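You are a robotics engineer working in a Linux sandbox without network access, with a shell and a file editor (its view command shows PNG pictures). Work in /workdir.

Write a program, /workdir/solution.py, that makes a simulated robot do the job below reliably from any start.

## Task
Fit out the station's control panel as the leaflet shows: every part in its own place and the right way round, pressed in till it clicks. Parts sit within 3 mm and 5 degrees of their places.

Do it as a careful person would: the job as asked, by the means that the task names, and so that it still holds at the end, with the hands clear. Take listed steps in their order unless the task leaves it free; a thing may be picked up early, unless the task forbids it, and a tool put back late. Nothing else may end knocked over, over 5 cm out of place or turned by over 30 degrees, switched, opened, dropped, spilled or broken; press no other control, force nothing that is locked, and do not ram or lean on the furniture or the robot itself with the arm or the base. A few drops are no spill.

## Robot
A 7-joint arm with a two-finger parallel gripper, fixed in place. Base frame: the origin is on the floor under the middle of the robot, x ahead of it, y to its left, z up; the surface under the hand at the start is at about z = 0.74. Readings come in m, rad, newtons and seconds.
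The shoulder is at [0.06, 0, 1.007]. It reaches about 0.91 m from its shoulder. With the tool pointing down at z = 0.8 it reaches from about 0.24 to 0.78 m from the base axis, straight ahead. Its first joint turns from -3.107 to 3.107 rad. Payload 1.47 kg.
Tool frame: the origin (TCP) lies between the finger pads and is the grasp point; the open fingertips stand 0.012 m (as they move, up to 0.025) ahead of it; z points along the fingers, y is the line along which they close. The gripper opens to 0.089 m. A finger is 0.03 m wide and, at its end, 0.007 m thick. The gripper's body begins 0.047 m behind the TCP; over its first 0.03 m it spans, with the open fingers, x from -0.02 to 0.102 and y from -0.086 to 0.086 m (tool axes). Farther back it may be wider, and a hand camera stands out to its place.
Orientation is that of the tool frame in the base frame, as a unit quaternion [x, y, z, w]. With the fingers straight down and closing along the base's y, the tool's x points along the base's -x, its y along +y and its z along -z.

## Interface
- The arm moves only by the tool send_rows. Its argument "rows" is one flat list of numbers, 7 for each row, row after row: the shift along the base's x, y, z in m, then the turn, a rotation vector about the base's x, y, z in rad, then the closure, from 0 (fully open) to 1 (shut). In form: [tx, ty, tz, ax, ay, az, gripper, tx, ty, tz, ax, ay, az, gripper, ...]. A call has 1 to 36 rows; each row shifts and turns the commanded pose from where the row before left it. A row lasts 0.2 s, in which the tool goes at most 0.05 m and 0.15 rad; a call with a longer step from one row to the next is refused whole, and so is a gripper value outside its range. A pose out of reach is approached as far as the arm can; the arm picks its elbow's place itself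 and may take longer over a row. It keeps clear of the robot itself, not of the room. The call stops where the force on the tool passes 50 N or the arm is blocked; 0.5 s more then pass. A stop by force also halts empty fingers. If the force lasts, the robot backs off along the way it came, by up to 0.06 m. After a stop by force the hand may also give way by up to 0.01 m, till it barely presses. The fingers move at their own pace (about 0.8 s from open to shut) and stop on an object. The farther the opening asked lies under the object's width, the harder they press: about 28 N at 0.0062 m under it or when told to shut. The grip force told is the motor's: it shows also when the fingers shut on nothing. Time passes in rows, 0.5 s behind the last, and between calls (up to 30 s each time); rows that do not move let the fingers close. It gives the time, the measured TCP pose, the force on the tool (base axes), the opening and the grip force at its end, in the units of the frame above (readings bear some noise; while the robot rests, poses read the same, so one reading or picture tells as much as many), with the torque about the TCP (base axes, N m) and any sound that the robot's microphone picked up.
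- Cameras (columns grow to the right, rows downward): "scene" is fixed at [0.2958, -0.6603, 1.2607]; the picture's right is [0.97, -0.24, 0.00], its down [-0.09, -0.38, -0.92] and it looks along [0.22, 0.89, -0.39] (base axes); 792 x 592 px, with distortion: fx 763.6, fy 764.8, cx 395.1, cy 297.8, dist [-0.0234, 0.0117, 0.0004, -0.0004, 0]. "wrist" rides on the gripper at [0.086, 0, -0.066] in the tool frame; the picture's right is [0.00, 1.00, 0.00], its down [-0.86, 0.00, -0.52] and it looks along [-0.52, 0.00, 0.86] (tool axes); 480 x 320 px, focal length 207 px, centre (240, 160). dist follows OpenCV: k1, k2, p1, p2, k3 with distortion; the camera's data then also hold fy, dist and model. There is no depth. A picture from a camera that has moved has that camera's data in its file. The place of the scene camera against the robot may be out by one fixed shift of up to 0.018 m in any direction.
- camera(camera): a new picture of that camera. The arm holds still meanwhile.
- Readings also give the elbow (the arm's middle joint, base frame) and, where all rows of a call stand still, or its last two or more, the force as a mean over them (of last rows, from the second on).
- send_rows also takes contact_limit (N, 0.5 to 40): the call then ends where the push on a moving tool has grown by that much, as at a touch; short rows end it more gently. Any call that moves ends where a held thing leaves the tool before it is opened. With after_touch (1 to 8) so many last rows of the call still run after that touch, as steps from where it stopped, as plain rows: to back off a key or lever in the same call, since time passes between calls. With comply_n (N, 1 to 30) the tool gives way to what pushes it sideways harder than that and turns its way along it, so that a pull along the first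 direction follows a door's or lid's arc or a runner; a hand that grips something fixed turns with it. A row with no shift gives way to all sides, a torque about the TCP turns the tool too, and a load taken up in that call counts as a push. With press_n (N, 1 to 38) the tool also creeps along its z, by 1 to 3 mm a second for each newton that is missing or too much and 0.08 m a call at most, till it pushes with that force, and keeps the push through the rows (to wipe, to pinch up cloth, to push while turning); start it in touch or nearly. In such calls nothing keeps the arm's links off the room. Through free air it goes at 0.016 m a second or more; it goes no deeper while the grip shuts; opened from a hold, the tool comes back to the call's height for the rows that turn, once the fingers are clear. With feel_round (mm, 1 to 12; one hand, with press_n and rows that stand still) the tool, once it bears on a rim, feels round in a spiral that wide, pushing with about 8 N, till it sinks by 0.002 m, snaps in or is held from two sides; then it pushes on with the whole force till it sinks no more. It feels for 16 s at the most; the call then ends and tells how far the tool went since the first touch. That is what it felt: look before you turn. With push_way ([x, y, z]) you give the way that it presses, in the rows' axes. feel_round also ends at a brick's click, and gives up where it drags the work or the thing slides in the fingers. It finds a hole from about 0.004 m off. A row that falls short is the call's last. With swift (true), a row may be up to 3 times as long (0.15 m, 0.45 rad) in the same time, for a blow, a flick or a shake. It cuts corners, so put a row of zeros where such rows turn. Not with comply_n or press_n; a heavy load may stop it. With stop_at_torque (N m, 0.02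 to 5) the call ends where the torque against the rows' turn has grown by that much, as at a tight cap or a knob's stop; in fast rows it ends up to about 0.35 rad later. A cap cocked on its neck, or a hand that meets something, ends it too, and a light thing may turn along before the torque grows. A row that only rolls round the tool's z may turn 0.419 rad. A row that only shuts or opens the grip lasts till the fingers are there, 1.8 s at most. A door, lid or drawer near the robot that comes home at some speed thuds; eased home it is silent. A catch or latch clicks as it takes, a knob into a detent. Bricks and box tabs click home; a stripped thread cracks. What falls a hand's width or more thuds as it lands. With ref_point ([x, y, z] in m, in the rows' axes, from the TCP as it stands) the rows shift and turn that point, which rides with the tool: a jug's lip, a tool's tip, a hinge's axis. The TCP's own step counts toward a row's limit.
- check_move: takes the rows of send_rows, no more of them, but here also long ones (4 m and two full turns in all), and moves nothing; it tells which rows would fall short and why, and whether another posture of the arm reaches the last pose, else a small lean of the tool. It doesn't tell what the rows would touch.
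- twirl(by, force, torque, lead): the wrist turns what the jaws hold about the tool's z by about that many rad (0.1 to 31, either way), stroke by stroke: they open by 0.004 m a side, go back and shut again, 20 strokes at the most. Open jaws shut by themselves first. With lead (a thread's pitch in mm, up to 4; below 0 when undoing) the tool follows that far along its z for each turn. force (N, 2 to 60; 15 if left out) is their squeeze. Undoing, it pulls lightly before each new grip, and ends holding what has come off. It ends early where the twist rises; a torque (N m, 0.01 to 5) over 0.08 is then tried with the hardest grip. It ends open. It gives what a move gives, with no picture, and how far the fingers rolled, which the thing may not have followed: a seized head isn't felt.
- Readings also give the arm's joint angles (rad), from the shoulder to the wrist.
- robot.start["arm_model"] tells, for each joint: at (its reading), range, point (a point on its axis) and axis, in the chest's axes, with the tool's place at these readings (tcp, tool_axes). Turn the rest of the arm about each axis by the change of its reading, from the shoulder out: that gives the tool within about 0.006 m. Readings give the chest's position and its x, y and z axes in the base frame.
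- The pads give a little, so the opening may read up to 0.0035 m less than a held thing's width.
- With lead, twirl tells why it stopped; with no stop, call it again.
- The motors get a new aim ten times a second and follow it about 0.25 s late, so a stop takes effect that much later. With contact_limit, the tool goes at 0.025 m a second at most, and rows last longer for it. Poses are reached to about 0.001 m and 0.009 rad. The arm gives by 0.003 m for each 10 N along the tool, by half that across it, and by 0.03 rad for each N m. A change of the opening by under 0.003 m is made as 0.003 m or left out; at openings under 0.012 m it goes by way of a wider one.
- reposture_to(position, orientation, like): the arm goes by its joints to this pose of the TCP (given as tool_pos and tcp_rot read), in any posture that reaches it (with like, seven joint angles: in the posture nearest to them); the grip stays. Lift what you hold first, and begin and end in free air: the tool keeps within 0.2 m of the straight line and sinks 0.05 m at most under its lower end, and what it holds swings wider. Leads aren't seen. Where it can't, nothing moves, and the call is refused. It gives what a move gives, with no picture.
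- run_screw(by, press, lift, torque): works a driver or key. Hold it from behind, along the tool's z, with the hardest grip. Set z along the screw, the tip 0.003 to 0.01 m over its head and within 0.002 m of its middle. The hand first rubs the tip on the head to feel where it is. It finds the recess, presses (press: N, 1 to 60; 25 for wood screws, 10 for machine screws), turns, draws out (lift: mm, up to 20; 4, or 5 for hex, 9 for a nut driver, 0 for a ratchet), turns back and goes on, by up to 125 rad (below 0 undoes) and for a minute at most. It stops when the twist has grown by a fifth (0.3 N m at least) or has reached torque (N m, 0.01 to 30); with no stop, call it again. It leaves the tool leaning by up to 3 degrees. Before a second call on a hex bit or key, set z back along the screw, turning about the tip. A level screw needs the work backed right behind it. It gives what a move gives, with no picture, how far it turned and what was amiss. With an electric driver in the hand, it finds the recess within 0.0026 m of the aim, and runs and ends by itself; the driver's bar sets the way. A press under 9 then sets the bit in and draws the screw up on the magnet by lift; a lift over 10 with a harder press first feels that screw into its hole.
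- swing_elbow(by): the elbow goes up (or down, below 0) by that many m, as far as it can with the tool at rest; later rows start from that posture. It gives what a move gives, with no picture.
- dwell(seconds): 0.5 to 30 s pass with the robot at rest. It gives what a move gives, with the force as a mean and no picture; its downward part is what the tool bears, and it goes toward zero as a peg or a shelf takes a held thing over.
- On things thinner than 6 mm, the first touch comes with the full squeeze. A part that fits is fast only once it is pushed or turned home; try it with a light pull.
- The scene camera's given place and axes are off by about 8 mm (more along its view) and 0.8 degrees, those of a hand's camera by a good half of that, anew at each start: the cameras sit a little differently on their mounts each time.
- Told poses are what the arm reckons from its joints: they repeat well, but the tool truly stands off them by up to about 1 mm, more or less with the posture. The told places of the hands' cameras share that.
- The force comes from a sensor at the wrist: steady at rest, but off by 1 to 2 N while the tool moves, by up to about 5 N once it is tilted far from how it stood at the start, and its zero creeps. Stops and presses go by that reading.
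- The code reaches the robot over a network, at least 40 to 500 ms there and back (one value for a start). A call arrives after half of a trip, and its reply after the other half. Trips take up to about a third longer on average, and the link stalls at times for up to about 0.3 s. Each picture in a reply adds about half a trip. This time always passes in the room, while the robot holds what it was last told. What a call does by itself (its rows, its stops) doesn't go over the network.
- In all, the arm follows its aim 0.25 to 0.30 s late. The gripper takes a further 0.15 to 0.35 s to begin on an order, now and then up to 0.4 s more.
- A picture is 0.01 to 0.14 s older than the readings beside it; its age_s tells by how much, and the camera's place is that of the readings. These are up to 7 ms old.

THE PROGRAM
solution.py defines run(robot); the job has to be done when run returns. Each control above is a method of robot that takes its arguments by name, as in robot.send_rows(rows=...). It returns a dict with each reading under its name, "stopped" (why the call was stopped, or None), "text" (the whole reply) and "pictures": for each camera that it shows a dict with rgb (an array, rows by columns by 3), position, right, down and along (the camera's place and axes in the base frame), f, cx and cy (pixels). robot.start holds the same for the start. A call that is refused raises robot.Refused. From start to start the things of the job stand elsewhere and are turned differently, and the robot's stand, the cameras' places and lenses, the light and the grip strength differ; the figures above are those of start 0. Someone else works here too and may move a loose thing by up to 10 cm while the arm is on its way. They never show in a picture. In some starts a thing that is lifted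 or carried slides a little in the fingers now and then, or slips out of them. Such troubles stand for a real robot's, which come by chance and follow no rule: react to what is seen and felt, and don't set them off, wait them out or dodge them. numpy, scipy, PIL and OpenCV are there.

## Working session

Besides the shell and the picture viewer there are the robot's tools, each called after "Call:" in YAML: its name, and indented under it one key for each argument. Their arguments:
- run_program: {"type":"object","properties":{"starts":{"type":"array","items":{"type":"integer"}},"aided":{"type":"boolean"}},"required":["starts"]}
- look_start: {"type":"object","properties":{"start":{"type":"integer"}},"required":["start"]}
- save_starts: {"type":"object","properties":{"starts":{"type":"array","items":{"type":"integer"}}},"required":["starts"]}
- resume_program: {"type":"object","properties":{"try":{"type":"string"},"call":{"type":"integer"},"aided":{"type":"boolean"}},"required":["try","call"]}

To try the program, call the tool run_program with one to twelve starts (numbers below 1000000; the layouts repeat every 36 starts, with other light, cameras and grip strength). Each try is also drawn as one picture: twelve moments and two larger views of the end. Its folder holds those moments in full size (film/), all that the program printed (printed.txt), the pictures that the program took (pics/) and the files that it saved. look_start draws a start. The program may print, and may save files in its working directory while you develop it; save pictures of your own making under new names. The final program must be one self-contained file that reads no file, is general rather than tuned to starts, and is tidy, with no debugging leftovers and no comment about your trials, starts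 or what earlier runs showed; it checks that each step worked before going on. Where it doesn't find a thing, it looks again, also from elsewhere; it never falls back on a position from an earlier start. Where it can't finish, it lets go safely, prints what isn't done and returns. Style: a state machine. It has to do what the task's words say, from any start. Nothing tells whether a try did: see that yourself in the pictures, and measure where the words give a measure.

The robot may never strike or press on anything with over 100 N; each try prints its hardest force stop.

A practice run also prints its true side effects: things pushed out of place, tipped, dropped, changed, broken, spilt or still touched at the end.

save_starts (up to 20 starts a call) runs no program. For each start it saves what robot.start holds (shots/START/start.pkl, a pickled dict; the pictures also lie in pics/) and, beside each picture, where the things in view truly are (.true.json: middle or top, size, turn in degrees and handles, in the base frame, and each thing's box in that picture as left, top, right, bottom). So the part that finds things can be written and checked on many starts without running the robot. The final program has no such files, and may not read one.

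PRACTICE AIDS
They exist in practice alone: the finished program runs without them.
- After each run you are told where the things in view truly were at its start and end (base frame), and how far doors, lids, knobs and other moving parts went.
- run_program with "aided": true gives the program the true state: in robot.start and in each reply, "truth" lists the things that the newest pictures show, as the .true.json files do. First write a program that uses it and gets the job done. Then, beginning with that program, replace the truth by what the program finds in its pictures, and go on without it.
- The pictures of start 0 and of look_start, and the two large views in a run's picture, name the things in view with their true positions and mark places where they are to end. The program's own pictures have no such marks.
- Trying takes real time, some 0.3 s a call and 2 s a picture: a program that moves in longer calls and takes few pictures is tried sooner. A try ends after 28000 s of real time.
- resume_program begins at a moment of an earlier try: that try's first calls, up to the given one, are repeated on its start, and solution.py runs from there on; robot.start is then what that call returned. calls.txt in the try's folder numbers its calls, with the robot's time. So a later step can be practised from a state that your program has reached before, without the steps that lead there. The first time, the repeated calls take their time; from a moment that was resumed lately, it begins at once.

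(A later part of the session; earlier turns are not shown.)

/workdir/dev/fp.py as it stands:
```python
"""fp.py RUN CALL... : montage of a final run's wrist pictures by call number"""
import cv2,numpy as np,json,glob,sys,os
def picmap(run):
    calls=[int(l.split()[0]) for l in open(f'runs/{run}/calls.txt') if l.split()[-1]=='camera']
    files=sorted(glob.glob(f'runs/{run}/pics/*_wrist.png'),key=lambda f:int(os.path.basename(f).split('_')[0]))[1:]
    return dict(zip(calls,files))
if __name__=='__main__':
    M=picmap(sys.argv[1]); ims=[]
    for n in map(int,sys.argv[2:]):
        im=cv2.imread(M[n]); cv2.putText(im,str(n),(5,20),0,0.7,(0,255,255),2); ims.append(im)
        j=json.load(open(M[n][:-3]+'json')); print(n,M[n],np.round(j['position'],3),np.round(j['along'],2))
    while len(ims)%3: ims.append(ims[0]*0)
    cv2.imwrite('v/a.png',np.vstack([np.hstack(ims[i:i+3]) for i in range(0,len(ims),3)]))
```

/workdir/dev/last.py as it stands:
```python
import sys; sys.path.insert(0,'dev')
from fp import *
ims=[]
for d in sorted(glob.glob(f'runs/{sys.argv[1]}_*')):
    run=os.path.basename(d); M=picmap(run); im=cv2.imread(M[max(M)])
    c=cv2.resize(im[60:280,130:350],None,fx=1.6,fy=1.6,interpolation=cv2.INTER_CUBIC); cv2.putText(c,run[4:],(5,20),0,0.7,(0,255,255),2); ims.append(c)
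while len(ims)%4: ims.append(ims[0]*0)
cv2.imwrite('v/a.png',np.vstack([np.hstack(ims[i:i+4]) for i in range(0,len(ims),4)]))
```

```bash
cd /workdir; rm -f v/a.png; python dev/last.py 055; python dev/episodes.py 055; cat dev/episodes.py; cmp solution.py runs/055_start185/solution.py && echo "same as tried"; grep -n -i -E "note\(|mark\(|open\(|truth|pickle|start[0-9]|#.*(trial|run )" solution.py; grep -n "print(" solution.py
```

```text
055_start174 133 []
055_start175 127 []
055_start176 139 [(63, 70, 6)]
055_start177 135 []
055_start178 143 [(75, 83, 7), (449, 457, 7)]
055_start179 137 []
055_start180 127 []
055_start181 152 [(80, 88, 7), (320, 329, 7), (479, 488, 7), (542, 551, 7)]
055_start182 133 []
055_start183 136 [(123, 130, 1)]
055_start184 154 [(52, 60, 7), (205, 213, 7), (282, 287, 4), (555, 563, 7), (670, 678, 7)]
055_start185 139 [(465, 472, 6)]
import sys; sys.path.insert(0,'dev')
from fp import *
out=[]
for d in sorted(glob.glob(f'runs/{sys.argv[1]}_*')):
    run=os.path.basename(d); M=picmap(run); K=sorted(M)
    calls={int(l.split()[0]):l.split()[-1] for l in open(f'{d}/calls.txt')}
    z=[json.load(open(M[k][:-3]+'json'))['position'][2] for k in K]
    first=next(i for i in range(12,len(K)) if z[i]<0.935 and calls.get(K[i]+1)==calls.get(K[i]+2)=='send_rows' or (i>13 and z[i]<0.9))
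    eps=[]
    for i in range(first+1,len(K)):
        if z[i]>1.0 and z[i-1]<=1.0:
            between=[calls[c] for c in range(K[i-1]+1,K[i]) if calls[c]=='send_rows']
            eps.append((K[i-1],K[i],len(between)))
    print(run,len(K),eps); out+=[(run,e) for e in eps]
if len(sys.argv)>2:
    a,b=int(sys.argv[2]),int(sys.argv[3]); ims=[]
    for run,(p,q,n) in out[a:b]:
        M=picmap(run); pair=np.hstack([cv2.resize(cv2.imread(M[k]),None,fx=.55,fy=.55,interpolation=cv2.INTER_AREA) for k in (p,q)])
        cv2.putText(pair,f'{run[9:]} {p}-{q} n={n}',(3,14),0,0.5,(0,255,255),2); ims.append(cv2.copyMakeBorder(pair,2,2,4,4,0))
    while len(ims)%3: ims.append(ims[0]*0)
    cv2.imwrite('v/a.png',np.vstack([np.hstack(ims[i:i+3]) for i in range(0,len(ims),3)]))
same as tried
2055:        print('Not fitted: ' + ', '.join(undone) if undone else 'The panel is fitted out.')
```

View /workdir/v/a.png

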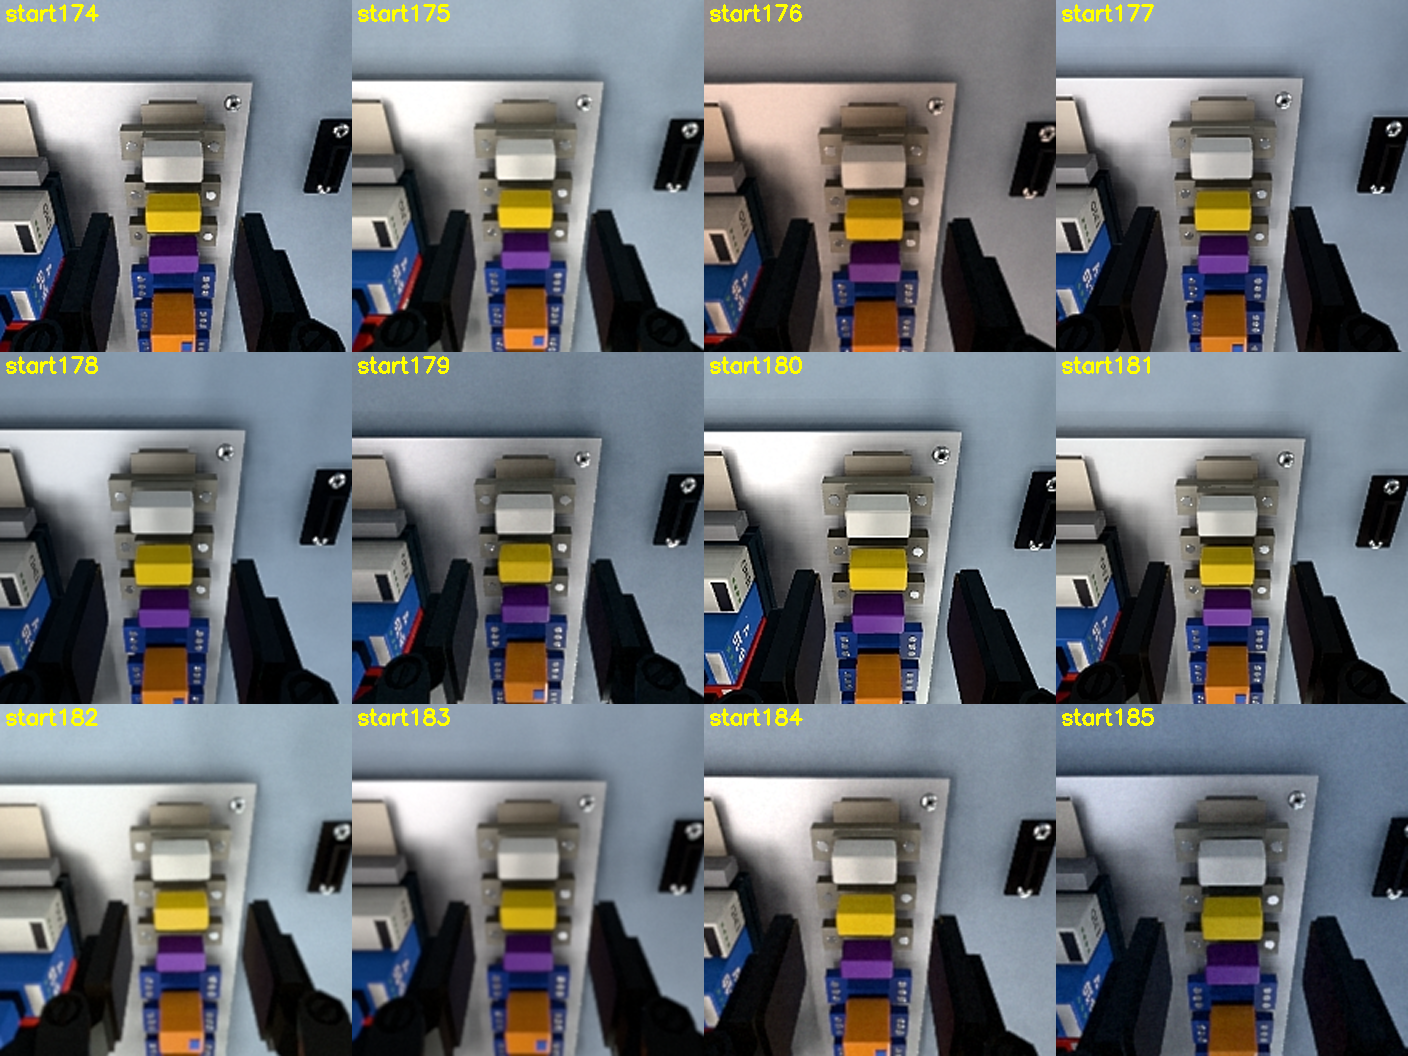

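```bash
cd /workdir; rm -f v/a.png; python dev/episodes.py 055 0 15 >/dev/null; sed -n 272,300p runs/055_start184/calls.txt | tr '\n' ';'
```

```text
272 667.0 s send_rows;273 668.8 s send_rows;274 670.7 s send_rows;275 670.9 s camera;276 677.2 s send_rows;277 677.5 s camera;278 681.5 s send_rows;279 683.8 s send_rows;280 685.1 s send_rows;281 688.6 s send_rows;282 688.8 s camera;283 691.1 s send_rows;284 692.2 s send_rows;285 693.5 s send_rows;286 696.2 s send_rows;287 696.5 s camera;288 700.2 s send_rows;289 700.4 s camera;290 705.8 s send_rows;291 706.0 s camera;292 714.6 s send_rows;293 714.9 s camera;294 718.9 s send_rows;295 720.8 s send_rows;296 722.1 s send_rows;297 727.3 s send_rows;298 727.5 s camera;299 730.0 s send_rows;300 732.6 s send_rows;
```

View /workdir/v/a.png

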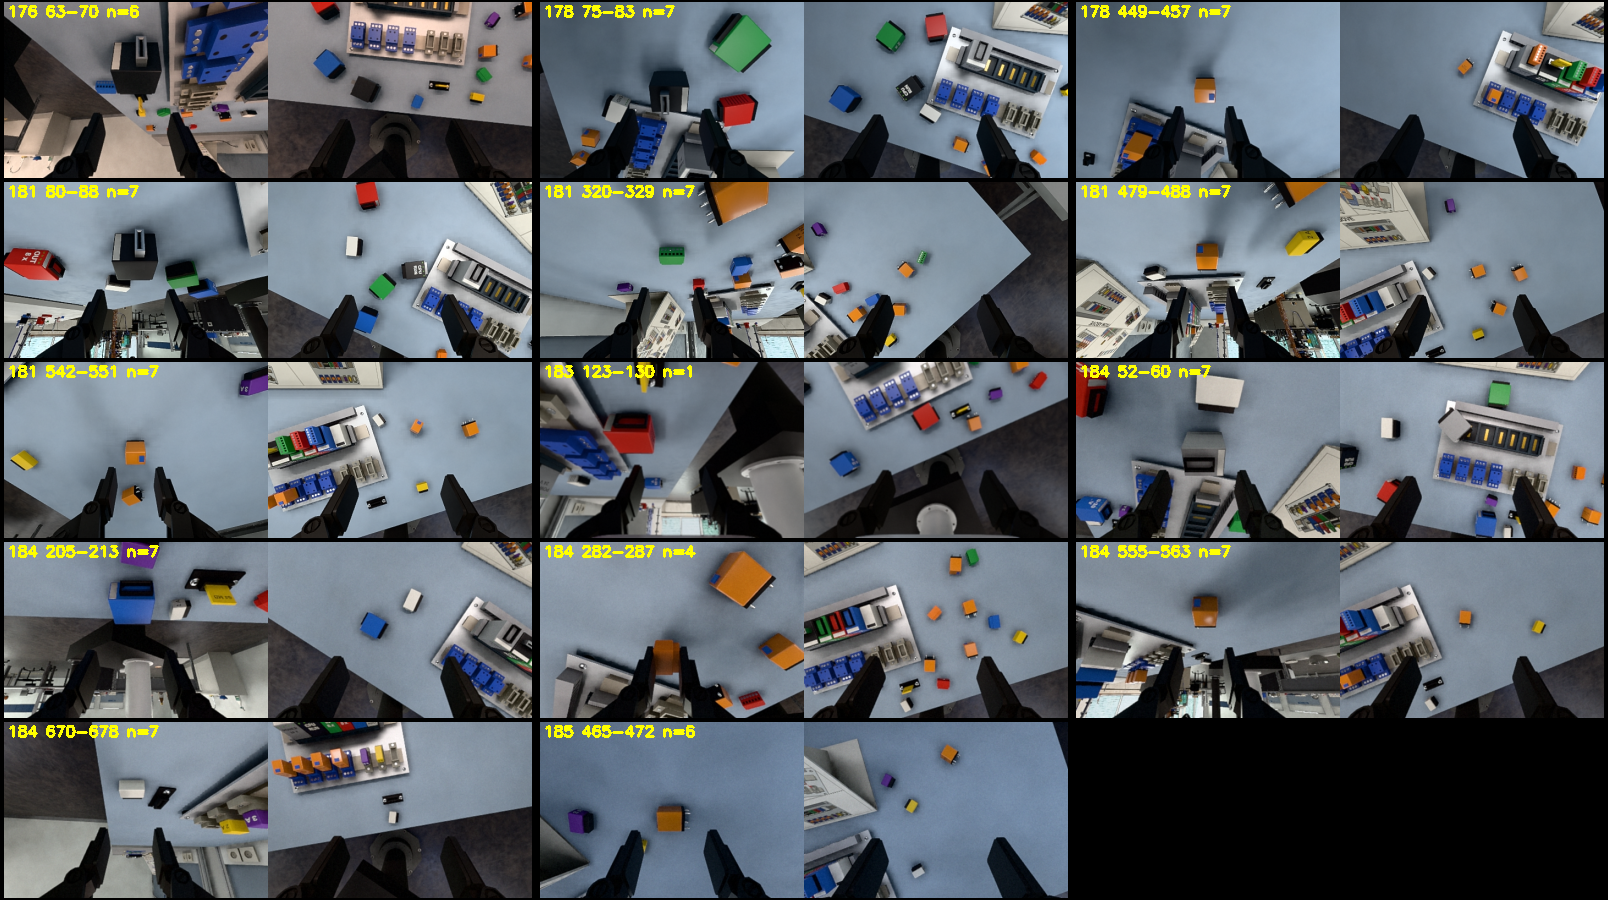

